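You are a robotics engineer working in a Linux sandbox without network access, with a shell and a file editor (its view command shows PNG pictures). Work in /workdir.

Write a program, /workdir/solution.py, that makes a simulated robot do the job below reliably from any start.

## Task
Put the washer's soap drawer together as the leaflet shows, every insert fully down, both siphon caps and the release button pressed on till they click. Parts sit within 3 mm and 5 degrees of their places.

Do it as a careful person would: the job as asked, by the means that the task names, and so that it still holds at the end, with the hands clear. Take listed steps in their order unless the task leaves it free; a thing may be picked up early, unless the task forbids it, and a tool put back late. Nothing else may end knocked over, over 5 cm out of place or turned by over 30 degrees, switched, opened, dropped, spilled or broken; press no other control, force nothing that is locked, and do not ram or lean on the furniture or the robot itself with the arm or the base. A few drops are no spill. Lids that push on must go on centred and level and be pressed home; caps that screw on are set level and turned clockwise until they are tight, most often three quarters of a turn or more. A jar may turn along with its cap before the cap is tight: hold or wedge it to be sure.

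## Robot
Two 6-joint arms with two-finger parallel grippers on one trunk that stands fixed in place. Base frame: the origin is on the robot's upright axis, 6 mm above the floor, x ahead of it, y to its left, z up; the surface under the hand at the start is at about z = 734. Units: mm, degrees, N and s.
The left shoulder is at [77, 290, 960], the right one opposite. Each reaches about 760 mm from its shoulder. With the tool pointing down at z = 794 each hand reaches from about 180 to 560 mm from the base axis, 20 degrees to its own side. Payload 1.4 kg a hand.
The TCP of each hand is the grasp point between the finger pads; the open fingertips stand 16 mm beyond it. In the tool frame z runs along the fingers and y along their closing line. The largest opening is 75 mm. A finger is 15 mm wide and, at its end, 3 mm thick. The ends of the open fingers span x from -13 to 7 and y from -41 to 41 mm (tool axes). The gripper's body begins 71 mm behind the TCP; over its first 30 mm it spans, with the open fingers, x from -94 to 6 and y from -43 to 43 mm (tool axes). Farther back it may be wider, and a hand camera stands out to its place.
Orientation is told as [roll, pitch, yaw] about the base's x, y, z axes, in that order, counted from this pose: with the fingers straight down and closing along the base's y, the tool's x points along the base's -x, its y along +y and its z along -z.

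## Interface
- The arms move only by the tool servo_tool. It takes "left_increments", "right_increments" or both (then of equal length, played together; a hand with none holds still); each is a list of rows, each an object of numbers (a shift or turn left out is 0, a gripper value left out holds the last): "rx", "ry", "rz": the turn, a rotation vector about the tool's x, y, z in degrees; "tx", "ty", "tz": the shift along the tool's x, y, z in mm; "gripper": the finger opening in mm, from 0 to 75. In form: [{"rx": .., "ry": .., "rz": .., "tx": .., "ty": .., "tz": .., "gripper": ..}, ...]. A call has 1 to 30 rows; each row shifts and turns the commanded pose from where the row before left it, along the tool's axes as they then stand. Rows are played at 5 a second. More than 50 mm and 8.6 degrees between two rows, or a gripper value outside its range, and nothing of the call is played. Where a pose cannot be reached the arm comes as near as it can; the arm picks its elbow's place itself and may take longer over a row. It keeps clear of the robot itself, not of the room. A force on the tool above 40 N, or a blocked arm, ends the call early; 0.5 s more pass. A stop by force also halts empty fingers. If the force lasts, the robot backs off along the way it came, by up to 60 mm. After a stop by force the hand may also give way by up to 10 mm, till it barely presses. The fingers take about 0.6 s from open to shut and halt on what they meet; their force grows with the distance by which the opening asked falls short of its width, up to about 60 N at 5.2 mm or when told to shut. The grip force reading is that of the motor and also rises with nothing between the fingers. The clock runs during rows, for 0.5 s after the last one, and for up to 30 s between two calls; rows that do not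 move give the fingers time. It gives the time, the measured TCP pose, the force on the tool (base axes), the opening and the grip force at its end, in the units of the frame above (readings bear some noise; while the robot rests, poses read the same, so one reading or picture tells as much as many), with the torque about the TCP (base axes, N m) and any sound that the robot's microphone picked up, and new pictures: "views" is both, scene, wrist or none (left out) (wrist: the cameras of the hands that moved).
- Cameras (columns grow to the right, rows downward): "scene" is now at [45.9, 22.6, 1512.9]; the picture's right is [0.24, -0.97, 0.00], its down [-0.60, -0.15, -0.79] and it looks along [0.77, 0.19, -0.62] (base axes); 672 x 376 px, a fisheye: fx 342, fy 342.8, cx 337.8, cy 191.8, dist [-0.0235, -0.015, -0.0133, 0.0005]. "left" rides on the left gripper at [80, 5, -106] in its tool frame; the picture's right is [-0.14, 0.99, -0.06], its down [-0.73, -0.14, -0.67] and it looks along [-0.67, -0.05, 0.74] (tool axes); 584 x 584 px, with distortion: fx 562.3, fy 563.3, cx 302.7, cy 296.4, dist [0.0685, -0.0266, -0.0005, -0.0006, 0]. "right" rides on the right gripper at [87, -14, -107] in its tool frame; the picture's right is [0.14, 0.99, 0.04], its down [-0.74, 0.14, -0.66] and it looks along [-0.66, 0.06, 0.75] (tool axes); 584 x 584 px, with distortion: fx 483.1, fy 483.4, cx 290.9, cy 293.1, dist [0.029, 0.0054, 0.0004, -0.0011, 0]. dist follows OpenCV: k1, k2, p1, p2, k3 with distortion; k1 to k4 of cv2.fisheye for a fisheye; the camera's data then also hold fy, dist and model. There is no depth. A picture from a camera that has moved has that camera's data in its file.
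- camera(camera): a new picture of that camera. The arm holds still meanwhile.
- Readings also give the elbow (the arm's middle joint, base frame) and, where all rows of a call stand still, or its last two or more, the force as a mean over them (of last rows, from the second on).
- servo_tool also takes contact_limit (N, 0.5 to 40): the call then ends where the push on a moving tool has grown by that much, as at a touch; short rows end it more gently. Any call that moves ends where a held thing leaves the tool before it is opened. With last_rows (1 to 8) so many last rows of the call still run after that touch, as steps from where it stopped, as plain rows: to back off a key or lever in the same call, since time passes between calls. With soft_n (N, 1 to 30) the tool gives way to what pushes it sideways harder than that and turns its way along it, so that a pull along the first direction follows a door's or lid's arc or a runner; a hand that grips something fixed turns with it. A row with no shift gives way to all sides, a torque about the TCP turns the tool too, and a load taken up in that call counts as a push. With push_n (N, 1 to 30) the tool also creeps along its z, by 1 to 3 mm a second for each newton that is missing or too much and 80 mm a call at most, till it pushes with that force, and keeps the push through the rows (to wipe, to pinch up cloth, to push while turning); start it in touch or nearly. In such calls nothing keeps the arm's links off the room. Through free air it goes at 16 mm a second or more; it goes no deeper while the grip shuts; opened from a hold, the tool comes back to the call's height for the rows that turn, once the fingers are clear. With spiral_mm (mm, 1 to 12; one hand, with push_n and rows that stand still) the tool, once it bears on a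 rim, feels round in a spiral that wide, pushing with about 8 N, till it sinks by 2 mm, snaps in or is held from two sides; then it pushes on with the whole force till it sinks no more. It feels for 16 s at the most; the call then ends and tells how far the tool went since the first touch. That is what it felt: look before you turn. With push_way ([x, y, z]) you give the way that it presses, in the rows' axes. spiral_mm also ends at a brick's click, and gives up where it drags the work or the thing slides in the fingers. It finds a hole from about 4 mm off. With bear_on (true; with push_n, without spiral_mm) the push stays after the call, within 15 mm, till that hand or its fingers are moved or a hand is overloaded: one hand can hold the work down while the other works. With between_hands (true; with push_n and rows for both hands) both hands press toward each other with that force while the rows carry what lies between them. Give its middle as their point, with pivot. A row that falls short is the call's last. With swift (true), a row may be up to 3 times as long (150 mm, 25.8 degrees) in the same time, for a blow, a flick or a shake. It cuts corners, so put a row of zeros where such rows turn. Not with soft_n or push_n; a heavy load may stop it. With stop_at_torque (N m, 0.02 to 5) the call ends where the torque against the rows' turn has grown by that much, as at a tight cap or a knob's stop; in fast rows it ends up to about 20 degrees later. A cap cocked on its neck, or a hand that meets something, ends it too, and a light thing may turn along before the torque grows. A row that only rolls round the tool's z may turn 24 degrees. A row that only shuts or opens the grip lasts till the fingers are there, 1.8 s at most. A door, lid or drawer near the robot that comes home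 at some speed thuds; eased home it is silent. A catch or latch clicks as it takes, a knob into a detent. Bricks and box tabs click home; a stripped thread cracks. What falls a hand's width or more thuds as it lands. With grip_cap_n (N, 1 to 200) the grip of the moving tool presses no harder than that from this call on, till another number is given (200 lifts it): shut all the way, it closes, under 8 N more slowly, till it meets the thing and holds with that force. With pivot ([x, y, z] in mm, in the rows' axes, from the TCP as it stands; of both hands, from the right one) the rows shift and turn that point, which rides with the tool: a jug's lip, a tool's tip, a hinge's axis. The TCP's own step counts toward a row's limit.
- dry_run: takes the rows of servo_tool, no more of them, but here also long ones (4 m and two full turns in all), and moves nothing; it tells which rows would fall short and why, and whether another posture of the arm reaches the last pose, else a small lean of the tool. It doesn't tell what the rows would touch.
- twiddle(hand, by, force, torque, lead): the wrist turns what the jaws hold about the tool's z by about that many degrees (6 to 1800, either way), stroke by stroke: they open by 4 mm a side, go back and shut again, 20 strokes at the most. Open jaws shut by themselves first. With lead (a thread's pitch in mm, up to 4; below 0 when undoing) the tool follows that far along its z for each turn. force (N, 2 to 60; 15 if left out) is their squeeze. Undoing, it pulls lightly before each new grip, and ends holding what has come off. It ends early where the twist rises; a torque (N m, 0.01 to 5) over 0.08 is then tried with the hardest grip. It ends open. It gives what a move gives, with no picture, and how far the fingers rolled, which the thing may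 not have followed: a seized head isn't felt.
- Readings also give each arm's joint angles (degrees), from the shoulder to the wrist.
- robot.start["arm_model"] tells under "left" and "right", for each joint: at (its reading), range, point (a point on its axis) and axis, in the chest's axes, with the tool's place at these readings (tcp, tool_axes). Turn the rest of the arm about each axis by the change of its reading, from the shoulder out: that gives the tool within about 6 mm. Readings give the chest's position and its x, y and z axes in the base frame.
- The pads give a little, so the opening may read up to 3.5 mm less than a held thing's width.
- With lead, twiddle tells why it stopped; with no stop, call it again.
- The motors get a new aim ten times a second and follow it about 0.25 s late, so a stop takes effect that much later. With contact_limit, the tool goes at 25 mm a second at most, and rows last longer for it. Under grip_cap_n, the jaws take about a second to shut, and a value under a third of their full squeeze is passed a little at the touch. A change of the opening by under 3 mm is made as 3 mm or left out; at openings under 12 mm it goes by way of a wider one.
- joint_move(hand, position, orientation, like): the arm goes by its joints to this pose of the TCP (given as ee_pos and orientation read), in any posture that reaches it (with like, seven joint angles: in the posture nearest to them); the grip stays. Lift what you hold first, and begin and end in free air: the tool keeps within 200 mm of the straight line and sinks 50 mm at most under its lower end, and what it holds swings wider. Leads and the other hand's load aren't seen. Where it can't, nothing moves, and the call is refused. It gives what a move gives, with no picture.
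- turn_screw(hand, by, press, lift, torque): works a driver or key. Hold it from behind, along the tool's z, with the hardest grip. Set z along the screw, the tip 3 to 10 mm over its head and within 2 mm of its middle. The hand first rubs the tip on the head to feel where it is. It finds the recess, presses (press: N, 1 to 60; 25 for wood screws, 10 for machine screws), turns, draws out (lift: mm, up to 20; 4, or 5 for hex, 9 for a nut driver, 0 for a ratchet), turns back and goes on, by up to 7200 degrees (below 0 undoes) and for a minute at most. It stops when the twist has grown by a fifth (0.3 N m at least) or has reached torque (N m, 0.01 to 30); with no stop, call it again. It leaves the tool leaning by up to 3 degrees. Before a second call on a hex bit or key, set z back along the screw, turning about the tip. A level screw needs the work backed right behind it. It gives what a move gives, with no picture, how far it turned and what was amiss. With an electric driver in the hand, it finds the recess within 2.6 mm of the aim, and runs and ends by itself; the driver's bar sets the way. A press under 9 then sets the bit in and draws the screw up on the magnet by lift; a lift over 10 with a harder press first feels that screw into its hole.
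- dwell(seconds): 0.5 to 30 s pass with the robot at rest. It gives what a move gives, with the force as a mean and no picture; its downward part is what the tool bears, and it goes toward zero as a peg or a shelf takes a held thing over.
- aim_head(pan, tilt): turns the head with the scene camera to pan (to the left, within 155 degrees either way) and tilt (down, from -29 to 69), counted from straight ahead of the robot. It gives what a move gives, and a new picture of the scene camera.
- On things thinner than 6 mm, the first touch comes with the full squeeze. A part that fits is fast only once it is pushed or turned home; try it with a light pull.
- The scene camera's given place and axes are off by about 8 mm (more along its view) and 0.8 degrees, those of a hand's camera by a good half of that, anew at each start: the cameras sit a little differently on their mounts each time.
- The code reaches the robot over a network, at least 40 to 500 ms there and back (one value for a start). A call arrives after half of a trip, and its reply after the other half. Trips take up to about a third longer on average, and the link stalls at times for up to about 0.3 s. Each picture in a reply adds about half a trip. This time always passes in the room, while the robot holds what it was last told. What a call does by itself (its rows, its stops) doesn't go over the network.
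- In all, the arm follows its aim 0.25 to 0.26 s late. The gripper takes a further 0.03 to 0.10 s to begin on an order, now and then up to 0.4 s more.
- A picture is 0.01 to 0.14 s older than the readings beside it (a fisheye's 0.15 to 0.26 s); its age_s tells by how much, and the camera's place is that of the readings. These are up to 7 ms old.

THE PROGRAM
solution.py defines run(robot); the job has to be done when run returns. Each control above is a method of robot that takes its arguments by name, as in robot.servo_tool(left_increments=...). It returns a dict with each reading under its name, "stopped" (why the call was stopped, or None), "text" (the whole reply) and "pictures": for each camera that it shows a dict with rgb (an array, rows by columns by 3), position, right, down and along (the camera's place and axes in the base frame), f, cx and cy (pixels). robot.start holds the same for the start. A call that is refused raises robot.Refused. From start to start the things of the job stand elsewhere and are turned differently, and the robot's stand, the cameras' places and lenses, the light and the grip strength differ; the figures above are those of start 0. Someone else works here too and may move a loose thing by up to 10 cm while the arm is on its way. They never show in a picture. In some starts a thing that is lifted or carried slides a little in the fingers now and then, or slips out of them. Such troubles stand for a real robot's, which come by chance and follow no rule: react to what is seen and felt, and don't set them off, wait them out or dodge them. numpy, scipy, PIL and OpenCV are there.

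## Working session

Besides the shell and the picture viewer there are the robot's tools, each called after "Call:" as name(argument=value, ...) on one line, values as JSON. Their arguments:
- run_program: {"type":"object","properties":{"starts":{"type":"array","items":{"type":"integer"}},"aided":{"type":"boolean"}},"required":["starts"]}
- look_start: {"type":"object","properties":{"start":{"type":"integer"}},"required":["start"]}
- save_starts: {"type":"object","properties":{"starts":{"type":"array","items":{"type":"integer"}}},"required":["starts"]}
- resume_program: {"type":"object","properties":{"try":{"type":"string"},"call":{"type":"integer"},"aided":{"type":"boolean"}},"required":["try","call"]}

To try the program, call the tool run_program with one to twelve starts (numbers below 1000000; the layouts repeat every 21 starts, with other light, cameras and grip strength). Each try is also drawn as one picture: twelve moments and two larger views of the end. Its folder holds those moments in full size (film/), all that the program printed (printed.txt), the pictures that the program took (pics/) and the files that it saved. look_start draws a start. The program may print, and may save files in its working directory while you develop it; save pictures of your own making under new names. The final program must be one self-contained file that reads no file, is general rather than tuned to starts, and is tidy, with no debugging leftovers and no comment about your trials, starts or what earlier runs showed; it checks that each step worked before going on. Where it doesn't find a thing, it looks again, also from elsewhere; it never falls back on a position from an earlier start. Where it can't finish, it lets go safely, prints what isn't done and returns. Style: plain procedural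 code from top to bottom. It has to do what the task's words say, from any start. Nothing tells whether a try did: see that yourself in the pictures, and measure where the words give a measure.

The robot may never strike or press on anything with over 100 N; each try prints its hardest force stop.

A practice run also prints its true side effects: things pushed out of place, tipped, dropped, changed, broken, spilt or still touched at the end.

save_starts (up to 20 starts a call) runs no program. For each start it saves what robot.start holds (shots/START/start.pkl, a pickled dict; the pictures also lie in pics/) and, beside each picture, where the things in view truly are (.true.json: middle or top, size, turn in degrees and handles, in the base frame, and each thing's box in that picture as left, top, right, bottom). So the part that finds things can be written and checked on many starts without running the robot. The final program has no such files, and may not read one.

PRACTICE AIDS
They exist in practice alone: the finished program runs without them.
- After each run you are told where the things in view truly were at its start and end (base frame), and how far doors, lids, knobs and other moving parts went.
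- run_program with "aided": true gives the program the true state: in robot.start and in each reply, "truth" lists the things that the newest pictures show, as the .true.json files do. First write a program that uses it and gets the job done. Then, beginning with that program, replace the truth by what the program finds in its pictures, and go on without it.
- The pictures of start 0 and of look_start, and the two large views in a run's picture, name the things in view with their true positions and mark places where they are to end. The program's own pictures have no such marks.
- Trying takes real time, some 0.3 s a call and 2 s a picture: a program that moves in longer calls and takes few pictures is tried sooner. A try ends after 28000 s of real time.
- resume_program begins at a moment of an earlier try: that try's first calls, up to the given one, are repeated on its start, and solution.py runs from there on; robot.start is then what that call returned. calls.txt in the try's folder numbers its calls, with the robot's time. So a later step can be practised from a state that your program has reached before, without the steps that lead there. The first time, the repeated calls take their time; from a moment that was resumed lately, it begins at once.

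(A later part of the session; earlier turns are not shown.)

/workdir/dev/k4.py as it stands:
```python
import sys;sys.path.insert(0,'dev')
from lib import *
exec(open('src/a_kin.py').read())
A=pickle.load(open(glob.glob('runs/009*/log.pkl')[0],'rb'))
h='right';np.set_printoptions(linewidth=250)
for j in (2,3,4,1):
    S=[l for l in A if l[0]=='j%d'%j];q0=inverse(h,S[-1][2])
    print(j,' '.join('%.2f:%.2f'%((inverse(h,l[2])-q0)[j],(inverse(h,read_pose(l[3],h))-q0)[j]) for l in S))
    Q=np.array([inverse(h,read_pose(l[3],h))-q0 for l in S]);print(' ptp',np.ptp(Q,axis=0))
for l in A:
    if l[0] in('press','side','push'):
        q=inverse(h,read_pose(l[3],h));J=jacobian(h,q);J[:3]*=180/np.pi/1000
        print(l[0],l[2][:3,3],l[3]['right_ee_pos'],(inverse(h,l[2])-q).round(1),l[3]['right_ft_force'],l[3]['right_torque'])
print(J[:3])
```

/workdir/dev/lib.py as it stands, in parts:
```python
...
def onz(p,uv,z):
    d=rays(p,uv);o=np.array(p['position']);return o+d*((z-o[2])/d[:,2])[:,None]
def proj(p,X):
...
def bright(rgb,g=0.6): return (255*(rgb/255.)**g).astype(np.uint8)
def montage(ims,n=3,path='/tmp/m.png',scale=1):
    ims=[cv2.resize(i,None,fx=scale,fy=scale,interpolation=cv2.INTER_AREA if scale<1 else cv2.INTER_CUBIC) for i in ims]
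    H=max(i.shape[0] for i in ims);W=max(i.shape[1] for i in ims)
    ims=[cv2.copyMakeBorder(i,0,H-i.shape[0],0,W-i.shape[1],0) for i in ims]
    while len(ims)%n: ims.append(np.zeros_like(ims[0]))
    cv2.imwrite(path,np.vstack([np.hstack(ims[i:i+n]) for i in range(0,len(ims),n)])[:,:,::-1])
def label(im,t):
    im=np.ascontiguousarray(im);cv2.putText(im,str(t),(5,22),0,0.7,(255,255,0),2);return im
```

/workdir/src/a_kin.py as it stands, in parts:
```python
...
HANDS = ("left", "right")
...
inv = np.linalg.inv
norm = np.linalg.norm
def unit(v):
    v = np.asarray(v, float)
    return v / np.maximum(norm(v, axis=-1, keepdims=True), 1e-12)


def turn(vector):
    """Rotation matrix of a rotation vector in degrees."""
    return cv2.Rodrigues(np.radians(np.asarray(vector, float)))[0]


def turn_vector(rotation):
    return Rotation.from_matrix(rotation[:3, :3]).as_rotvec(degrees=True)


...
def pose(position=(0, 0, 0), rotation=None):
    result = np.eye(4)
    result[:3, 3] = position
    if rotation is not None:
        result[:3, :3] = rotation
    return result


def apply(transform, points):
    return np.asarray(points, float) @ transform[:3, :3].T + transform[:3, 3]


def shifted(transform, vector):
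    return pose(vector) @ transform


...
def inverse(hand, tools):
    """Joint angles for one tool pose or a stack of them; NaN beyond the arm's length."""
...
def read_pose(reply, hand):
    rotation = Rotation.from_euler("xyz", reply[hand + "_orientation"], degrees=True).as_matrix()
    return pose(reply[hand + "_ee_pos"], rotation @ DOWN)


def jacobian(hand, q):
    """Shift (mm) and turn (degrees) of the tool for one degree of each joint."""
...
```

```bash
cd /workdir; python3 dev/k4.py
```

```text
2 0.12:0.36 0.24:0.33 0.36:0.40 0.48:0.38 0.60:0.38 0.72:0.82 0.84:0.86 0.96:0.84 1.08:1.04 1.20:1.17 1.32:1.13 1.44:1.08 1.56:1.64 1.68:2.09 1.80:2.03 1.92:1.95 2.04:1.95 2.16:1.88 2.28:2.39 2.40:2.23 2.40:2.23 2.40:2.23 2.40:2.23 2.28:2.22 2.16:2.28 2.04:2.19 1.92:2.41 1.80:2.22 1.68:2.22 1.56:1.89 1.44:1.91 1.32:1.95 1.20:1.53 1.08:1.65 0.96:1.65 0.84:1.45 0.72:1.04 0.60:0.78 0.48:0.81 0.36:0.81 0.24:0.59 0.12:0.29 0.00:0.26 -0.12:-0.16 -0.24:-0.23 -0.36:-0.20 -0.48:-0.20 -0.60:-0.31 -0.72:-0.26 -0.84:-0.26 -0.96:-0.52 -1.08:-1.24 -1.20:-1.27 -1.32:-1.24 -1.44:-1.19 -1.56:-1.89 -1.68:-1.98 -1.80:-1.96 0.00:-0.83
 ptp [0.12 0.19 4.39 0.9  0.17 0.2 ]
3 0.08:0.50 0.16:0.40 0.24:0.40 0.32:0.51 0.40:0.51 0.48:0.54 0.56:0.54 0.64:0.58 0.72:0.58 0.80:0.68 0.88:0.68 0.96:0.68 1.04:0.77 1.12:0.80 1.20:0.97 1.28:1.13 1.36:1.26 1.44:1.27 1.52:1.77 1.60:1.92 1.60:1.92 1.60:1.92 1.60:1.92 1.52:1.92 1.44:1.92 1.36:1.92 1.28:1.93 1.20:1.93 1.12:1.93 1.04:1.93 0.96:1.87 0.88:1.52 0.80:1.52 0.72:1.52 0.64:1.49 0.56:1.49 0.48:1.49 0.40:1.29 0.32:1.31 0.24:1.29 0.16:1.29 0.08:1.01 0.00:1.05 -0.08:1.02 -0.16:1.02 -0.24:1.01 -0.32:1.01 -0.40:0.99 -0.48:0.80 -0.56:0.28 -0.64:-0.06 -0.72:-0.30 -0.80:-0.30 -0.88:-0.44 -0.96:-0.44 -1.04:-0.46 -1.12:-0.46 -1.20:-0.46 0.00:-0.45
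 ptp [0.11 0.27 0.41 2.39 0.13 0.11]
4 0.08:0.50 0.16:0.50 0.24:0.50 0.32:0.50 0.40:0.51 0.48:0.53 0.56:0.56 0.64:0.55 0.72:0.55 0.80:0.55 0.88:0.55 0.96:0.55 1.04:0.63 1.12:0.64 1.20:0.70 1.28:0.71 1.36:0.61 1.44:0.60 1.52:1.10 1.60:1.10 1.60:1.10 1.60:1.10 1.60:1.10 1.52:1.10 1.44:1.10 1.36:1.21 1.28:1.12 1.20:1.12 1.12:1.12 1.04:1.12 0.96:1.12 0.88:1.12 0.80:1.12 0.72:1.00 0.64:1.00 0.56:1.01 0.48:1.01 0.40:1.01 0.32:1.01 0.24:1.01 0.16:0.79 0.08:0.69 0.00:0.70 -0.08:0.71 -0.16:0.71 -0.24:0.71 -0.32:0.51 -0.40:0.41 -0.48:0.41 -0.56:0.41 -0.64:0.11 -0.72:0.11 -0.80:0.11 -0.88:-0.10 -0.96:-0.20 -1.04:-0.20 -1.12:-0.20 -1.20:-0.40 0.00:-0.29
 ptp [0.12 0.21 0.88 0.64 1.61 0.14]
1 0.15:-0.61 0.30:-0.54 0.45:-0.54 0.60:-0.53 0.75:-0.50 0.90:-0.45 1.05:-0.45 1.20:-0.44 1.35:-0.44 1.50:0.33 1.65:0.34 1.80:0.34 1.95:0.36 2.10:0.38 2.25:0.49 2.40:0.89 2.55:1.01 2.70:1.01 2.85:1.30 3.00:1.41 3.00:1.64 3.00:1.64 3.00:1.64 2.85:1.71 2.70:1.87 2.55:1.86 2.40:1.87 2.25:1.84 2.10:1.83 1.95:1.85 1.80:1.94 1.65:1.94 1.50:1.93 1.35:1.87 1.20:1.87 1.05:1.84 0.90:1.89 0.75:1.90 0.60:1.86 0.45:1.82 0.30:1.86 0.15:1.87 0.00:1.84 -0.15:1.84 -0.30:1.41 -0.45:1.42 -0.60:1.39 -0.75:1.38 -0.90:0.91 -1.05:0.90 -1.20:0.89 -1.35:0.87 -1.50:0.57 -1.65:0.15 -1.80:0.15 -1.95:0.13 -2.10:-0.23 -2.25:-0.26 0.00:-0.17
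 ptp [0.2  2.56 1.34 1.01 0.13 0.16]
press [ 480. -270.  785.] [483.6, -272.6, 794.2] [ 0.1  1.3  0.1 -0.2  0.8  0.5] [0.2, -1.6, 0.3] [-0.05, 0.06, -0.05]
press [ 480. -270.  781.] [486.1, -272.7, 792.4] [0.2 1.5 0.2 0.  0.7 0.4] [0.2, -0.1, 1.5] [-0.06, 0.03, 0.0]
press [ 480. -270.  777.] [486.3, -272.6, 788.0] [ 0.2  1.4  0.4 -0.1  0.7  0.4] [-0.5, -0.8, 2.1] [-0.03, 0.02, -0.03]
press [ 480. -270.  773.] [486.4, -272.7, 784.3] [ 0.2  1.3  0.6 -0.3  0.7  0.5] [-0.7, 0.5, 2.5] [-0.01, 0.02, -0.03]
press [ 480. -270.  769.] [486.8, -272.4, 780.3] [ 0.1  1.3  0.5 -0.2  0.7  0.5] [-0.2, -0.6, 1.6] [-0.05, 0.07, -0.05]
press [ 480. -270.  765.] [486.6, -272.5, 777.0] [ 0.2  1.4  0.6 -0.4  0.7  0.4] [-1.9, -0.4, 1.7] [0.0, 0.06, -0.03]
press [ 480. -270.  761.] [487.2, -272.2, 772.3] [ 0.1  1.3  0.6 -0.3  0.7  0.5] [0.4, -1.5, 1.9] [-0.04, 0.01, -0.06]
press [ 480. -270.  757.] [487.5, -272.5, 768.4] [ 0.2  1.4  0.5 -0.1  0.7  0.4] [0.9, -0.2, 1.4] [-0.06, 0.04, -0.01]
press [ 480. -270.  753.] [487.5, -272.4, 768.1] [ 0.1  1.8  0.6 -0.7  0.7  0.5] [0.8, -0.6, 2.4] [-0.01, 0.03, -0.04]
press [ 480. -270.  749.] [487.6, -272.4, 767.8] [ 0.1  2.2  0.8 -1.2  0.7  0.4] [0.0, -0.5, 4.9] [0.02, 0.09, -0.04]
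press [ 480. -270.  745.] [487.6, -272.4, 767.5] [ 0.1  2.6  0.9 -1.7  0.7  0.4] [-0.3, -0.7, 6.4] [0.04, 0.06, -0.04]
press [ 480. -270.  741.] [487.6, -272.2, 767.3] [ 0.1  3.   1.  -2.3  0.7  0.5] [-0.8, -0.8, 7.9] [-0.03, 0.09, -0.05]
press [ 480. -270.  737.] [487.6, -272.2, 767.0] [ 0.1  3.5  1.  -2.8  0.7  0.5] [-1.8, -1.3, 10.6] [0.01, 0.08, -0.04]
press [ 480. -270.  733.] [487.4, -272.5, 766.6] [ 0.2  4.   1.  -3.2  0.7  0.4] [-2.4, -0.9, 11.8] [0.01, 0.14, -0.05]
press [ 480. -270.  729.] [487.4, -272.5, 766.4] [ 0.2  4.5  1.  -3.7  0.7  0.4] [-1.8, -0.3, 12.6] [-0.02, 0.15, -0.07]
side [ 480. -268.  729.] [487.4, -272.4, 766.2] [ 0.4  4.4  1.1 -3.9  0.7  0.2] [-4.7, -2.3, 13.6] [0.02, 0.09, -0.02]
side [ 480. -266.  729.] [487.4, -272.2, 766.3] [ 0.6  4.4  1.1 -3.8  0.7 -0. ] [-3.7, -2.4, 13.8] [0.07, 0.1, -0.01]
side [ 480. -264.  729.] [487.5, -271.9, 766.3] [ 0.8  4.5  0.9 -3.7  0.7 -0.2] [-2.2, -1.5, 13.5] [-0.02, 0.12, -0.01]
side [ 480. -262.  729.] [487.5, -271.5, 766.3] [ 0.9  4.5  0.9 -3.7  1.  -0.5] [-4.9, -1.4, 13.9] [0.04, 0.08, -0.04]
side [ 480. -259.  729.] [487.4, -271.1, 766.4] [ 1.2  4.3  1.3 -4.2  1.2 -0.8] [-4.6, -3.6, 12.6] [0.06, -0.05, -0.04]
side [ 480. -256.  729.] [487.5, -270.8, 766.4] [ 1.3  4.2  1.5 -4.4  1.6 -1.1] [-5.1, -3.1, 13.8] [0.02, -0.07, -0.01]
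side [ 480. -263.  729.] [487.5, -271.4, 766.4] [ 0.5  4.   1.7 -4.5  1.7 -0.3] [-3.3, -0.7, 14.0] [-0.01, -0.03, -0.03]
side [ 480. -270.  729.] [487.8, -273.4, 766.4] [-0.1  3.9  2.  -4.7  1.7  0.5] [-1.9, -0.7, 13.9] [0.0, -0.05, -0.1]
side [ 483. -270.  729.] [487.9, -273.6, 766.4] [-0.1  4.2  1.3 -4.5  1.7  0.5] [-5.7, -0.5, 13.5] [-0.07, -0.1, -0.09]
side [ 486. -270.  729.] [488.1, -273.4, 766.4] [-0.1  4.2  1.2 -5.   1.6  0.5] [-5.2, -1.0, 13.4] [-0.02, -0.09, -0.07]
side [ 489. -270.  729.] [488.5, -273.8, 766.4] [-0.1  4.1  1.2 -5.5  1.7  0.5] [-6.3, -1.3, 13.5] [-0.03, -0.09, -0.1]
side [ 492. -270.  729.] [488.8, -273.9, 766.4] [-0.1  4.   1.3 -6.1  1.6  0.5] [-6.9, -0.6, 12.7] [-0.03, -0.04, -0.07]
side [ 480. -270.  729.] [488.2, -273.8, 766.5] [-0.   3.2  3.3 -5.8  1.7  0.3] [1.7, 0.0, 15.8] [-0.04, -0.02, -0.07]
side [ 476. -270.  729.] [487.9, -273.6, 766.4] [-0.   3.3  3.2 -5.   1.6  0.3] [4.4, -0.2, 15.4] [-0.04, 0.1, -0.09]
side [ 472. -270.  729.] [487.6, -273.4, 766.5] [-0.   3.2  3.7 -4.7  1.7  0.3] [4.4, 0.4, 16.4] [-0.06, 0.15, -0.05]
side [ 468. -270.  729.] [487.1, -273.2, 766.6] [-0.   3.4  3.5 -3.9  1.6  0.3] [3.5, 0.6, 16.3] [-0.04, 0.21, -0.06]
side [ 480. -270.  729.] [487.6, -273.5, 766.2] [-0.1  4.3  1.2 -3.8  1.6  0.4] [-4.4, -0.6, 14.3] [-0.04, 0.07, -0.06]
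press [ 480. -270.  734.] [487.6, -273.6, 766.6] [-0.   3.7  1.3 -3.4  1.6  0.3] [-3.8, -1.1, 12.8] [-0.05, 0.05, -0.05]
press [ 480. -270.  739.] [487.6, -273.7, 766.9] [-0.   3.1  1.3 -2.8  1.6  0.3] [-3.7, -0.7, 10.1] [-0.02, 0.05, -0.06]
press [ 480. -270.  744.] [487.8, -273.6, 767.4] [-0.   2.5  1.3 -2.2  1.6  0.3] [-2.8, -0.5, 9.0] [-0.08, 0.06, -0.05]
press [ 480. -270.  749.] [487.8, -273.6, 767.7] [-0.   2.   1.1 -1.5  1.6  0.3] [-1.7, -0.2, 7.7] [-0.03, 0.01, -0.02]
press [ 480. -270.  754.] [487.6, -273.8, 767.8] [-0.   1.5  0.9 -0.8  1.6  0.3] [-1.5, -0.3, 5.8] [-0.06, 0.0, -0.03]
press [ 480. -270.  785.] [476.0, -272.3, 771.8] [ 0.  -1.4 -0.7  1.1  0.7  0.3] [-2.6, -0.3, -1.6] [0.0, -0.03, -0.03]
push [ 480. -270.  785.] [486.3, -271.1, 767.6] [ 0.  -1.8 -0.5  3.6  0.6  0.4] [-1.2, 0.0, 5.5] [-0.02, 0.02, -0.04]
push [ 480. -270.  785.] [486.3, -271.1, 767.6] [ 0.  -1.8 -0.5  3.6  0.6  0.4] [-1.2, 0.2, 4.7] [-0.03, 0.02, -0.04]
push [ 480. -270.  785.] [486.0, -271.1, 766.6] [ 0.  -1.9 -0.7  3.9  0.6  0.4] [-2.1, -1.1, 11.2] [-0.02, 0.03, -0.05]
push [ 480. -270.  785.] [486.0, -271.1, 766.6] [ 0.  -1.9 -0.7  3.9  0.6  0.4] [-2.3, -0.9, 11.1] [-0.03, 0.0, -0.02]
push [ 480. -270.  785.] [486.4, -270.5, 764.2] [-0.1 -3.   0.7  2.9  0.5  0.4] [-4.6, -0.8, 25.3] [-0.06, -0.11, -0.04]
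push [ 480. -270.  785.] [486.5, -270.8, 764.2] [-0.  -3.   0.7  2.8  0.5  0.3] [-5.5, -0.9, 25.3] [-0.04, -0.14, -0.08]
push [ 480. -270.  785.] [486.7, -270.1, 768.3] [-0.1 -2.3  0.4  2.7  0.6  0.3] [4.4, -0.5, 6.3] [0.04, -0.03, -0.03]
[[-0.03 -0.19 -0.34 -0.24 -0.01 -0.  ]
 [ 0.43 -0.01 -0.02 -0.02  0.17 -0.04]
 [ 0.   -0.41 -0.19  0.04  0.    0.  ]]
```

```bash
cd /workdir; cat > dev/k5.py <<'E'
import sys;sys.path.insert(0,'dev')
from lib import *
exec(open('src/a_kin.py').read())
A=[l for l in pickle.load(open('runs/007_start0/log.pkl','rb')) if l[2] is not None]
for h in HANDS:
    E=np.array([inverse(h,l[2])-inverse(h,read_pose(l[3],h)) for l in A if l[1]==h])
    for c in np.array_split(E,3):print(h,c.min(0),c.max(0))
A=pickle.load(open(glob.glob('runs/009*/log.pkl')[0],'rb'))
h='right'
for j in (3,1):
  S=[l for l in A if l[0]=='j%d'%j];q0=inverse(h,S[-1][2])
  for l in S[1::3]:
    q=inverse(h,read_pose(l[3],h));J=jacobian(h,q);J[:3]*=180/np.pi/1000
    print('%.2f'%(inverse(h,l[2])-q0)[j],(q-q0)[1:4],(-J[:3,:3].T@l[3]['right_ft_force'])[1:],(-J[3:,3:].T@l[3]['right_torque'])[0].round(2))
E
python3 dev/k5.py
```

```text
left [-0.13 -2.23 -1.65 -1.04 -0.91 -0.87] [0.3  1.87 1.56 1.09 0.53 0.75]
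left [-0.42 -2.06 -1.72 -1.11 -0.89 -0.79] [0.09 1.67 1.43 1.23 0.58 0.81]
left [-0.36 -1.58 -0.65 -0.95 -0.61 -0.8 ] [0.29 1.07 1.13 0.66 0.66 0.62]
right [-0.33 -1.76 -1.48 -1.26 -0.82 -0.83] [0.4  1.56 1.61 0.83 0.85 0.93]
right [-0.35 -2.13 -1.46 -0.94 -0.86 -0.94] [0.71 1.5  1.44 0.97 1.06 0.86]
right [-0.48 -1.76 -2.27 -1.   -0.74 -1.1 ] [0.47 1.26 0.88 1.36 0.83 0.78]
0.16 [-0.78 -0.38  0.4 ] [0.76 0.68] -0.06
0.40 [-0.72 -0.46  0.51] [-0.44 -1.44] 0.06
0.64 [-0.68 -0.57  0.58] [ 0.11 -0.1 ] -0.02
0.88 [-0.7  -0.45  0.68] [-0.35 -0.91] 0.04
1.12 [-0.69 -0.48  0.8 ] [-0.37 -0.51] -0.02
1.36 [-0.68 -0.54  1.26] [-0.2 -1.1] 0.05
1.60 [-0.67 -0.51  1.92] [-0.88 -1.76] 0.02
1.60 [-0.67 -0.51  1.92] [-1.33 -2.38] 0.01
1.36 [-0.67 -0.51  1.92] [-0.56 -1.67] 0.02
1.12 [-0.64 -0.54  1.93] [-0.88 -1.66] 0.01
0.88 [-0.54 -0.73  1.52] [ 0.35 -0.02] -0.01
0.64 [-0.55 -0.69  1.49] [-0.22 -0.77] -0.01
0.40 [-0.6  -0.65  1.29] [ 0.09 -0.24] -0.05
0.16 [-0.57 -0.68  1.29] [-0.51 -1.34] -0.03
-0.08 [-0.6  -0.57  1.02] [-0.13 -0.9 ] 0.0
-0.32 [-0.51 -0.75  1.01] [-0.29 -0.94] -0.03
-0.56 [-0.6  -0.54  0.28] [-0.1  -0.25] -0.03
-0.80 [-0.53 -0.63 -0.3 ] [0.54 0.46] -0.06
-1.04 [-0.53 -0.58 -0.46] [-0.   -0.58] 0.03
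0.00 [-0.58 -0.54 -0.45] [0.17 0.07] 0.01
0.30 [-0.54  0.48 -0.41] [-0.58 -1.3 ] 0.02
0.75 [-0.5   0.42 -0.4 ] [0.46 0.53] -0.02
1.20 [-0.44  0.51 -0.45] [ 0.3  -0.33] 0.01
1.65 [ 0.34  0.47 -0.38] [-0.09 -0.74] 0.04
2.10 [ 0.38  0.69 -0.54] [-0.34 -0.98] 0.03
2.55 [ 1.01  0.81 -0.58] [-0.49 -1.22] 0.03
3.00 [ 1.41  0.79 -0.54] [-0.61 -1.56] 0.0
3.00 [ 1.64  0.58 -0.36] [-0.27 -1.25] 0.04
2.55 [ 1.86 -0.31  0.4 ] [0.18 0.17] -0.01
2.10 [ 1.83 -0.27  0.4 ] [-0.26 -1.07] 0.06
1.65 [ 1.94 -0.49  0.4 ] [-0.41 -0.31] -0.05
1.20 [ 1.87 -0.41  0.29] [0.37 0.76] -0.01
0.75 [ 1.9  -0.49  0.24] [0.41 0.7 ] 0.0
0.30 [ 1.86 -0.49  0.28] [0.98 1.77] -0.05
-0.15 [ 1.84 -0.49  0.31] [0.12 0.84] -0.0
-0.60 [ 1.39 -0.16  0.01] [-0.44  0.51] 0.03
-1.05 [ 0.9  -0.03 -0.04] [-0.18  0.33] -0.01
-1.50 [ 0.57 -0.   -0.13] [-0.03  0.87] 0.01
-1.95 [ 0.13 -0.1  -0.  ] [-0.59 -0.05] 0.02
0.00 [-0.17 -0.06 -0.04] [-0.34 -0.23] 0.02
```

```bash
cd /workdir
cat > src/c_vision.py <<'E'
# ---------------------------------------------------------------------------
# Seeing: fitting the edges of a known shape to pictures
# ---------------------------------------------------------------------------
def inside(shape, points):
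    """Which points, given in the shape's own frame, lie in its material."""
    p = points[..., None, :]
    boxes, rounds = shape["boxes"], shape["rounds"]
    in_box = ((p > boxes[:, ::2]) & (p < boxes[:, 1::2])).all(-1).any(-1)
    in_round = ((norm(p[..., :2] - rounds[:, :2], axis=-1) < rounds[:, 2])
                & (p[..., 2] > rounds[:, 3]) & (p[..., 2] < rounds[:, 4])).any(-1)
    return in_box | in_round


def make_shape(boxes=(), rounds=(), rings=(), spacing=2.0):
    """A shape of boxes (x0, x1, y0, y1, z0, z1) and upright cylinders (x, y, radius, z0, z1),
    with points and directions along its edges. Rings (radius, z) are the mouths of bores."""
    shape = {"boxes": np.array(boxes, float).reshape(-1, 6), "rounds": np.array(rounds, float).reshape(-1, 5)}
    points, tangents = [], []
    for box in shape["boxes"].reshape(-1, 3, 2):
        for along in range(3):
            a, b = (along + 1) % 3, (along + 2) % 3
            length = box[along, 1] - box[along, 0]
            count = max(2, int(length / spacing))
            for u in box[a]:
                for v in box[b]:
                    line = np.zeros((count, 3))
                    line[:, along] = box[along, 0] + (np.arange(count) + 1) * length / (count + 1)
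                    line[:, a], line[:, b] = u, v
                    filled = sum(inside(shape, line + 0.05 * (i * np.eye(3)[a] + j * np.eye(3)[b])).astype(int)
                                 for i in (-1, 1) for j in (-1, 1))
                    points += list(line[filled % 2 == 1])
                    tangents += [np.eye(3)[along]] * int((filled % 2 == 1).sum())
    circles = [(x, y, r, z) for x, y, r, *ends in rounds for z in ends] + [(0, 0, r, z) for r, z in rings]
    for x, y, r, z in circles:
        for a in np.linspace(0, 2 * np.pi, max(12, int(2 * np.pi * r / spacing)), endpoint=False):
            points.append((x + r * np.cos(a), y + r * np.sin(a), z))
            tangents.append((-np.sin(a), np.cos(a), 0))
    shape["points"], shape["tangents"] = np.array(points), np.array(tangents)
    return shape


def blocked(shape, eye, points, grow=-0.08):
    """Which sight lines from the eye to the points pass through the shape (all in its own frame)."""
    rays = points - eye
    rays = np.where(np.abs(rays) < 1e-9, 1e-9, rays)[:, None]
    boxes, rounds = shape["boxes"], shape["rounds"]
    a, b = (boxes[:, ::2] - grow - eye) / rays, (boxes[:, 1::2] + grow - eye) / rays
    enter, leave = np.minimum(a, b).max(-1), np.maximum(a, b).min(-1)
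    hit = (np.maximum(enter, 0) < np.minimum(leave, 1)).any(-1)
    if len(rounds):
        offset = eye[:2] - rounds[:, :2]
        square = (rays[..., :2] ** 2).sum(-1)
        middle = -(rays[..., :2] * offset).sum(-1) / square
        half = np.sqrt(np.maximum(middle ** 2 - ((offset ** 2).sum(-1) - (rounds[:, 2] + grow) ** 2) / square, 0))
        a, b = (rounds[:, 3] - grow - eye[2]) / rays[..., 2], (rounds[:, 4] + grow - eye[2]) / rays[..., 2]
        enter = np.maximum(middle - half, np.minimum(a, b))
        leave = np.minimum(middle + half, np.maximum(a, b))
        hit |= (np.maximum(enter, 0) < np.minimum(leave, 1)).any(-1)
    return hit


def outline(shape, eye):
    """The edge points of a shape, and their directions, that an eye in the shape's frame sees."""
    points, tangents = [shape["points"]], [shape["tangents"]]
    for x, y, r, z0, z1 in shape["rounds"]:
        towards = np.arctan2(eye[1] - y, eye[0] - x)
        spread = np.arccos(min(1, r / max(np.hypot(eye[0] - x, eye[1] - y), 1e-6)))
        heights = np.linspace(z0, z1, int((z1 - z0) / 1.5) + 2)[1:-1]
        for a in (towards - spread, towards + spread):
            points.append(np.outer(heights, Z) + (x + r * np.cos(a), y + r * np.sin(a), 0))
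            tangents.append(np.tile(Z, (len(heights), 1)))
    points, tangents = np.vstack(points), np.vstack(tangents)
    seen = ~blocked(shape, eye, points)
    return points[seen], tangents[seen]


def make_view(picture):
    """A picture with its lens, its pose and its contrast gradients."""
    axes = np.array([picture["right"], picture["down"], picture["along"]], float).T
    smooth = cv2.GaussianBlur(picture["rgb"].astype(np.float32), (0, 0), 0.9)
    level = cv2.GaussianBlur(smooth.mean(-1), (0, 0), 6)[..., None] + 15
    return {"pose": pose(picture["position"], Rotation.from_matrix(axes).as_matrix()),
            "focal": np.array([picture["f"], picture.get("fy", picture["f"])]),
            "centre": np.array([picture["cx"], picture["cy"]]),
            "dist": np.array(picture.get("dist", np.zeros(5)), float),
            "fisheye": picture.get("model") == "fisheye",
            "rgb": smooth,
            "gx": cv2.Sobel(smooth, -1, 1, 0, scale=1 / 8) / level,
            "gy": cv2.Sobel(smooth, -1, 0, 1, scale=1 / 8) / level,
            "free": np.pad(np.ones(np.subtract(level.shape[:2], 6), np.uint8), 3)}


def project(view, points):
    local = (np.asarray(points, float) - view["pose"][:3, 3]) @ view["pose"][:3, :3]
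    flat = local[..., :2] / np.maximum(local[..., 2:], 1.0)
    r2 = (flat ** 2).sum(-1, keepdims=True) + 1e-12
    k = view["dist"]
    if view["fisheye"]:
        t = np.arctan(np.sqrt(r2))
        flat = flat * t * (1 + t ** 2 * (k[0] + t ** 2 * (k[1] + t ** 2 * (k[2] + t ** 2 * k[3])))) / np.sqrt(r2)
    else:
        r2 = np.minimum(r2, 1.2)
        skew = 2 * np.clip(flat, -1, 1) @ k[[3, 2]]
        flat = flat * (1 + r2 * (k[0] + r2 * (k[1] + r2 * k[4])) + skew[..., None]) + r2 * k[[3, 2]]
    return flat * view["focal"] + view["centre"]


def sight_lines(view, pixels):
    flat = (np.array(pixels, float).reshape(-1, 1, 2) - view["centre"]) / view["focal"]
    undistort = cv2.fisheye.undistortPoints if view["fisheye"] else cv2.undistortPoints
    flat = undistort(flat, np.eye(3), view["dist"]).reshape(-1, 2)
    return unit(np.c_[flat, np.ones(len(flat))] @ view["pose"][:3, :3].T)


def at_height(view, pixels, height):
    lines, eye = sight_lines(view, pixels), view["pose"][:3, 3]
    return eye + lines * (height - eye[2]) / np.minimum(lines[:, 2:], -1e-3)


def pick_pixels(image, pixels):
    """Nearest-pixel values; beyond the picture those of its border."""
    columns = np.clip(pixels[..., 0] + 0.5, 0, image.shape[1] - 1).astype(int)
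    rows = np.clip(pixels[..., 1] + 0.5, 0, image.shape[0] - 1).astype(int)
    return image[rows, columns]


def in_sight(view, points, screens=()):
    """Which points show in the picture, clear of the fingers and of the screens (shape, pose, margin)."""
    seen = pick_pixels(view["free"], project(view, points)) > 0
    for shape, place, margin in list(screens) + view.get("screens", []):
        back = inv(place)
        seen &= ~blocked(shape, apply(back, view["pose"][:3, 3]), apply(back, points), margin)
    return seen


def edge_normals(view, points, tangents):
    """Pixels of edge points, the edges' normals there, and which edges are not seen end on."""
    pixels = project(view, points)
    along = project(view, points + 0.5 * tangents) - pixels
    broad = np.abs((unit(points - view["pose"][:3, 3]) * tangents).sum(-1)) < 0.97
    return pixels, unit(along)[:, ::-1] * (1, -1), broad


def edge_strength(gx, gy, nx, ny):
    """How clearly the gradients show an edge with the given normal, from 0 to 1."""
    across = np.sqrt(((gx * nx + gy * ny) ** 2).mean(-1))
    along = np.sqrt(((gx * ny - gy * nx) ** 2).mean(-1))
    clear = np.maximum(across - 0.8 * along - 0.002, 0)
    return clear / (clear + 0.012)


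def match_edges(view, shape, place, reach, screens=()):
    """For each visible edge point, the best picture edge within reach (pixels) across it."""
    own, tangents = outline(shape, apply(inv(place), view["pose"][:3, 3]))
    points = apply(place, own)
    pixels, normals, broad = edge_normals(view, points, tangents @ place[:3, :3].T)
    keep = broad & in_sight(view, points, screens)
    own, pixels, normals = own[keep], pixels[keep], normals[keep]
    if not len(own):
        return own, pixels, normals, np.zeros(0), np.zeros(0)
    steps = np.arange(-np.ceil(2 * reach) - 2, np.ceil(2 * reach) + 3)
    grid = (pixels[:, None] + steps[:, None] * normals[:, None]).astype(np.float32)
    aside = (1.5 * normals[:, None, ::-1] * (1, -1)).astype(np.float32)
    gx, gy = (sum(cv2.remap(view[g], grid + s * aside, None, cv2.INTER_LINEAR) for s in (-1, 0, 1)) / 3
              for g in ("gx", "gy"))
    profile = edge_strength(gx, gy, normals[:, None, :1], normals[:, None, 1:])
    before, here, after = profile[:, :-2], profile[:, 1:-1], profile[:, 2:]
    merit = here * ((here >= before) & (here > after)) * np.exp(-0.5 * (steps[1:-1] / reach) ** 2)
    best = np.arange(len(own)), merit.argmax(1)
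    bend = np.minimum(before[best] - 2 * here[best] + after[best], -1e-6)
    offset = steps[1:-1][best[1]] + np.clip(0.5 * (before[best] - after[best]) / bend, -0.5, 0.5)
    return own, pixels + offset[:, None] * normals, normals, here[best] * (merit[best] > 0.02), offset


def nudged(place, step, pivot):
    """A pose shifted by step[:3] and turned by step[3:] about the pivot."""
    rotation = turn(step[3:])
    return pose(pivot + step[:3] - rotation @ pivot, rotation) @ place


def difference(place, other, pivot):
    """The step that nudges the other pose onto this one."""
    change = place @ inv(other)
    return np.r_[apply(change, pivot) - pivot, turn_vector(change)]


def trust(spreads, axes=np.eye(3)):
    """Information matrix for spreads of shift and turn along the given axes."""
    both = np.kron(np.eye(2), axes)
    return both @ np.diag(1.0 / np.square(np.asarray(spreads, float))) @ both.T


def fit_edges(views, shape, place, belief, reaches=(5, 3, 2, 1.5, 1.5), screens=(), expected=None, pivot=None):
    """Move a shape till its edges lie on those of the pictures, held to the expected pose by the belief.
    Gives the pose, the share of its visible edges that the pictures confirm, their number,
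    and the information that they give about the pose."""
    expected = place if expected is None else expected
    pivot = apply(expected, shape["points"].mean(0)) if pivot is None else pivot
    information = np.zeros((6, 6))
    for reach in reaches:
        matches = [match_edges(view, shape, place, reach, screens) for view in views]
        for _ in range(3):
            information, pull = np.zeros((6, 6)), -belief @ difference(place, expected, pivot)
            for view, (own, found, normals, strength, _) in zip(views, matches):
                points = apply(place, own)
                pixels = project(view, points)
                slope = np.stack([((project(view, points + 0.1 * e) - pixels) * normals).sum(1) * 10
                                  for e in np.eye(3)], 1)
                slope = np.c_[slope, np.radians(np.cross(points - pivot, slope))]
                miss = ((found - pixels) * normals).sum(1)
                weight = 0.5 * strength / (1 + (miss / (0.7 * reach)) ** 2) ** 2
                information += slope.T @ (slope * weight[:, None])
                pull += slope.T @ (weight * miss)
            place = nudged(place, np.linalg.solve(information + belief, pull), pivot)
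    checks = [match_edges(view, shape, place, 1.5, screens)[3:] for view in views]
    agreement = np.concatenate([strength * np.exp(-0.5 * (offset / 1.2) ** 2) for strength, offset in checks])
    return {"pose": place, "score": agreement.sum() / (len(agreement) + 5), "count": len(agreement),
            "information": information, "pivot": pivot}


def edge_maps(view, blur):
    """Edge strength for eight directions, smeared over about so many pixels, above the local average."""
    maps = view.setdefault("maps", {})
    if 0 not in maps:
        maps[0] = [edge_strength(view["gx"], view["gy"], np.float32(np.cos(a)), np.float32(np.sin(a)))
                   * view["free"] for a in np.arange(8) * np.pi / 8]
    if blur not in maps:
        spot = cv2.getStructuringElement(cv2.MORPH_ELLIPSE, (2 * (blur // 2) + 1,) * 2)
        wide = [cv2.GaussianBlur(cv2.dilate(m, spot), (0, 0), 0.5 * blur) for m in maps[0]]
        maps[blur] = np.stack([(m - 0.5 * cv2.blur(m, (41, 41))) * view["free"] for m in wide], -1)
    return maps[blur]


def score_shifts(view, shape, place, shifts, blur, most=150):
    """How well a shape's edges agree with a picture for each of many shifts of its pose."""
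    own, tangents = outline(shape, apply(inv(place), view["pose"][:3, 3]))
    some = np.linspace(0, len(own) - 1, min(most, len(own))).astype(int)
    points = apply(place, own[some])
    _, normals, broad = edge_normals(view, points, tangents[some] @ place[:3, :3].T)
    bins = np.round(np.arctan2(normals[broad, 1], normals[broad, 0]) * 8 / np.pi).astype(int) % 8
    maps = edge_maps(view, blur)
    pixels = project(view, points[broad] + shifts[:, None])
    pixels = np.clip(pixels + 0.5, 0, (maps.shape[1] - 1, maps.shape[0] - 1)).astype(int)
    return maps[pixels[..., 1], pixels[..., 0], bins].sum(1) / max(len(bins), 1)


def shift_grid(radius, step, first=X, second=Y):
    line = np.arange(-int(radius / step), int(radius / step) + 1) * step
    a, b = (g.ravel() for g in np.meshgrid(line, line))
    near = np.hypot(a, b) <= radius + 1e-6
    return np.outer(a[near], first) + np.outer(b[near], second)


E
cat > dev/v.py <<'E'
import sys,os,time;sys.path.insert(0,'/workdir/dev')
from lib import *
for f in sorted(glob.glob('/workdir/src/*.py')): exec(compile(open(f).read(),f,'exec'))
def draw(view,items,scale=1,crop=None,flip=True):
    im=bright(np.clip(view['rgb'],0,255));im=cv2.resize(im,None,fx=scale,fy=scale,interpolation=cv2.INTER_CUBIC)
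    allp=[]
    for k,(shape,place) in enumerate(items):
        own,_=outline(shape,apply(inv(place),view['pose'][:3,3]));P=apply(place,own);px=project(view,P);ok=in_sight(view,P)
        px=(px+.5)*scale-.5;allp.append(px)
        for p in px[ok]: cv2.circle(im,tuple((p*16).round().astype(int)),14 if scale>1 else 8,[(255,0,0),(0,255,0),(255,255,0),(255,0,255),(0,255,255)][k%5],-1,cv2.LINE_AA,4)
    if crop:
        c=np.clip((allp[0].min(0)+allp[0].max(0))/2-crop/2,0,np.array(im.shape[1::-1])-crop).astype(int);im=im[c[1]:c[1]+crop,c[0]:c[0]+crop]
    return np.ascontiguousarray(im[::-1,::-1] if flip and not view['fisheye'] else im)
def rectify(view,T,o,u,v,w,h,s=5,grid=10):
    a,b=np.meshgrid(np.arange(w*s)/s,np.arange(h*s)/s)
    uv=project(view,apply(T,np.array(o)+a[...,None]*u+b[...,None]*v)).astype(np.float32)
    im=cv2.remap(view['raw'] if 'raw' in view else view['rgb'],uv,None,cv2.INTER_CUBIC).astype(float)
    im=np.clip((im-np.percentile(im,1))*255/(np.percentile(im,99.7)-np.percentile(im,1)),0,255).astype(np.uint8)
    im[::grid*s,::s]=(255,0,0);im[::s,::grid*s]=(255,0,0)
    return im
E
cat > dev/m1.py <<'E'
exec(open('/workdir/dev/v.py').read())
L=[l for l in pickle.load(open('runs/007_start0/log.pkl','rb')) if l[0]]
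def drawer(a,b,t=2.5):
    return make_shape([(a,b,-60,60,0,t),(a,a+t,-60,60,t,48),(b-t,b,-60,60,t,48),(a+t,b-t,-60,-60+t,t,48),(a+t,b-t,60-t,60,t,48),(a+t,b-t,-t/2,t/2,t,48)],spacing=4)
D=pose([450,-14,745],turn(Z*-86))
def fmask(view,tool,gap):
    for s in (-1,1):
        pts=np.array([(x,s*(gap/2+y),z) for x,z,t in[(7,17,3),(-5,17,3),(7,-50,28),(-50,-33,20),(-95,-48,28),(7,-70,28),(-95,-70,28)] for y in (0,t)])
        m=np.zeros_like(view['free']);cv2.fillConvexPoly(m,cv2.convexHull(project(view,apply(tool,pts)).astype(np.int32)),1)
        view['free']&=1-cv2.dilate(m,np.ones((15,15),np.uint8))
    view['free'][470:]=0
V={}
for i,l in enumerate(L[1:],1):
    v=make_view(l[3]['pictures'][l[1]]);v['raw']=l[3]['pictures'][l[1]]['rgb'];v['hand']=l[1];v['tool']=read_pose(l[3],l[1]);fmask(v,v['tool'],75);V[i]=v
if __name__=='__main__':
  ims=[];out={}
  for i in [1,2,3,4,5,6,7,8,9,10,21,22,23,24,25,26,27]:
    v=V[i];res=[]
    S=drawer(-121.5,102.5);G=shift_grid(30,1.5,*v['pose'][:3,:2].T);C=[]
    for yaw in (-4,-2,0,2,4):
      for d in (-10,0,10):
        P=nudged(D,np.r_[v['pose'][:3,2]*d,v['pose'][:3,2]*yaw],D[:3,3]);s=score_shifts(v,S,P,G,4);C.append((s.max(),shifted(P,G[s.argmax()])))
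    C.sort(key=lambda c:-c[0])
    f=max([fit_edges([v],S,c[1],trust([20]*3+[4]*3),(8,6,5,4,3,2,2,1.5)) for c in C[:5]],key=lambda f:f['score'])
    out[i]=f['pose'];print(i,round(f['score'],2),f['count'],difference(f['pose'],D,v['tool'][:3,3]))
    ims.append(label(draw(v,[(S,f['pose'])]),i))
  pickle.dump(out,open('/tmp/dp.pkl','wb'));montage([ims[k] for k in(1,2,5,11,12,13)],3,scale=0.9)
E
time python3 dev/m1.py
```

```text
1 0.67 570 [ 1.94 10.15  0.78  1.07 -2.64 -1.64]
2 0.74 687 [-1.9   9.74  6.16  0.04 -1.74 -1.79]
3 0.65 515 [-0.05 11.89  3.76  0.3  -1.73 -1.52]
4 0.71 505 [-2.03  8.07  6.2   0.13 -2.29 -1.67]
5 0.73 372 [-3.13  5.99  6.69  0.48 -2.03 -1.73]
6 0.65 513 [ 1.02 11.86  4.55  0.23 -1.97 -1.55]
7 0.67 405 [ 3.22  7.01  4.71 -0.19 -2.05 -1.91]
8 0.67 517 [ 1.78  8.26  6.1   1.02 -2.   -1.67]
9 0.62 406 [-1.45 -1.98  4.28  3.63 -1.12 -2.67]
10 0.7 641 [-3.01  3.18  3.21  0.08 -0.86 -1.5 ]
21 0.7 608 [ 1.08 -0.41 -6.7  -0.21 -0.09  0.05]
22 0.66 670 [-1.79  1.09 -3.29 -0.03  0.37  0.07]
23 0.66 511 [-2.82  2.74 -2.19 -0.19  0.26 -0.01]
24 0.64 396 [-0.67 -0.95 -2.07 -0.09  0.8   0.14]
25 0.69 375 [-2.02  1.32 -3.41 -0.43  0.32 -0.1 ]
26 0.74 670 [-1.69 -1.96 -3.42 -0.23  0.54  0.11]
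27 0.68 364 [-2.49  5.96 -3.25 -0.95  0.43  0.43]
real	0m11.869s
user	0m10.155s
sys	0m1.840s
```

View /tmp/m.png

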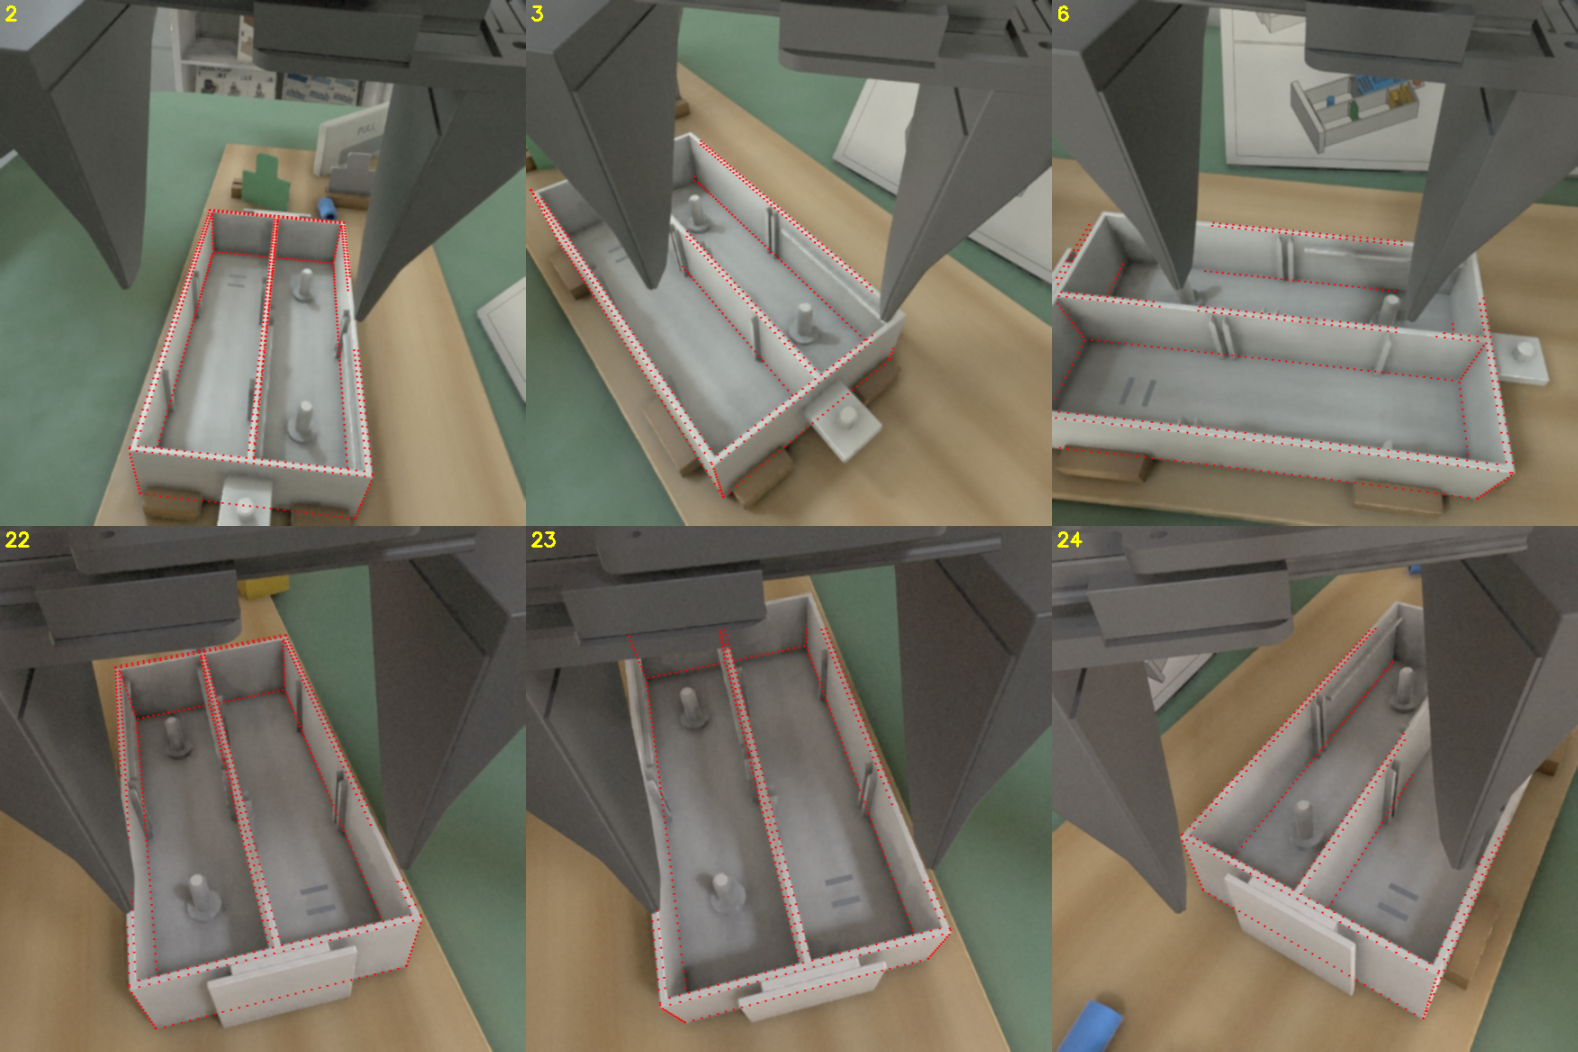

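```bash
cd /workdir; cat > dev/bundle.py <<'E'
__name__='x';exec(open('/workdir/dev/m1.py').read())
from scipy.spatial import cKDTree
def bundle(build,P,free,views,poses,reaches=(4,3,2,2,1.5,1.2,1.2),belief=trust([20]*3+[4]*3),ps=2.0):
    P=dict(P);P0=dict(P);poses=list(poses);exp=list(poses)
    for reach in reaches:
        S=build(P);Sd=[build({**P,k:P[k]+0.003}) for k in free]
        n=len(free);N=n+6*len(views);H=np.zeros((N,N));g=np.zeros(N)
        for vi,v in enumerate(views):
            poses[vi]=T=fit_edges([v],S,poses[vi],belief,(reach,),expected=exp[vi])['pose']
            own,found,nrm,st,off=match_edges(v,S,T,reach);pts=apply(T,own);px=project(v,pts);piv=T[:3,3]
            sl=np.stack([((project(v,pts+.1*e)-px)*nrm).sum(1)*10 for e in np.eye(3)],1)
            J=np.zeros((len(own),N));J[:,n+6*vi:n+6*vi+6]=np.c_[sl,np.radians(np.cross(pts-piv,sl))]
            eye=apply(inv(T),v['pose'][:3,3])
            for k,s in enumerate(Sd):
                o=outline(s,eye)[0];d,i=cKDTree(o).query(own);dp=(o[i]-own)/0.003*(d<0.02)[:,None]
                J[:,k]=(sl*(dp@T[:3,:3].T)).sum(1)
            w=.5*st/(1+(off/(.7*reach))**2)**2
            H+=J.T@(J*w[:,None]);g+=J.T@(w*off);sl_=slice(n+6*vi,n+6*vi+6);H[sl_,sl_]+=belief;g[sl_]-=belief@difference(T,exp[vi],piv)
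        H[:n,:n]+=np.eye(n)/ps**2;g[:n]-=np.array([P[k]-P0[k] for k in free])/ps**2
        d=np.linalg.solve(H,g)
        for k,x in zip(free,d):P[k]+=x
        for vi in range(len(views)):poses[vi]=nudged(poses[vi],d[n+6*vi:n+6*vi+6],poses[vi][:3,3])
    sd=np.sqrt(np.diag(inv(H))[:n])
    print(', '.join('%s=%.2f(%.2f)'%(k,P[k],s) for k,s in zip(free,sd)))
    return P,poses
E
cat > dev/m2.py <<'E'
exec(open('/workdir/dev/bundle.py').read())
dp=pickle.load(open('/tmp/dp.pkl','rb'));ids=[i for i in dp if i not in(9,27)]
def build(p):
    a,b,t,m,f=p['a'],p['b'],p['t'],p['m'],p['f']
    return make_shape([(a,b,-60,60,0,f),(a,a+t,-60,60,f,48),(b-t,b,-60,60,f,48),(a+t,b-t,-60,-60+t,f,48),(a+t,b-t,60-t,60,f,48),(a+t,b-t,-m,m,f,48)],spacing=3.07)
P,ps=bundle(build,dict(a=-120.5,b=101,t=2.5,m=1.25,f=2.5),list('btmf'),[V[i] for i in ids],[dp[i] for i in ids],(6,4,3,2,2,1.5,1.2))
dp.update(zip(ids,ps));pickle.dump(dp,open('/tmp/dp2.pkl','wb'))
ims=[rectify(V[6],dp[6],(-20,57.5,50),X,-Z,130,50,6),rectify(V[6],dp[6],(-50,-1.25,50),X,-Z,130,50,6),
rectify(V[26],dp[26],(-128.5,70,50),-Y,-Z,130,60,6),rectify(V[23],dp[23],(-100,70,48),-Y,-X,130,60,6),
rectify(V[10],dp[10],(128.5,-70,50),Y,-Z,130,50,6),rectify(V[23],dp[23],(-80,60,2.5),X,-Y,150,50,6)]
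montage(ims,2)
E
time python3 dev/m2.py
```

```text
b=100.04(0.17), t=2.91(0.02), m=1.55(0.02), f=4.13(0.10)
real	0m3.679s
user	0m5.302s
sys	0m0.590s
```

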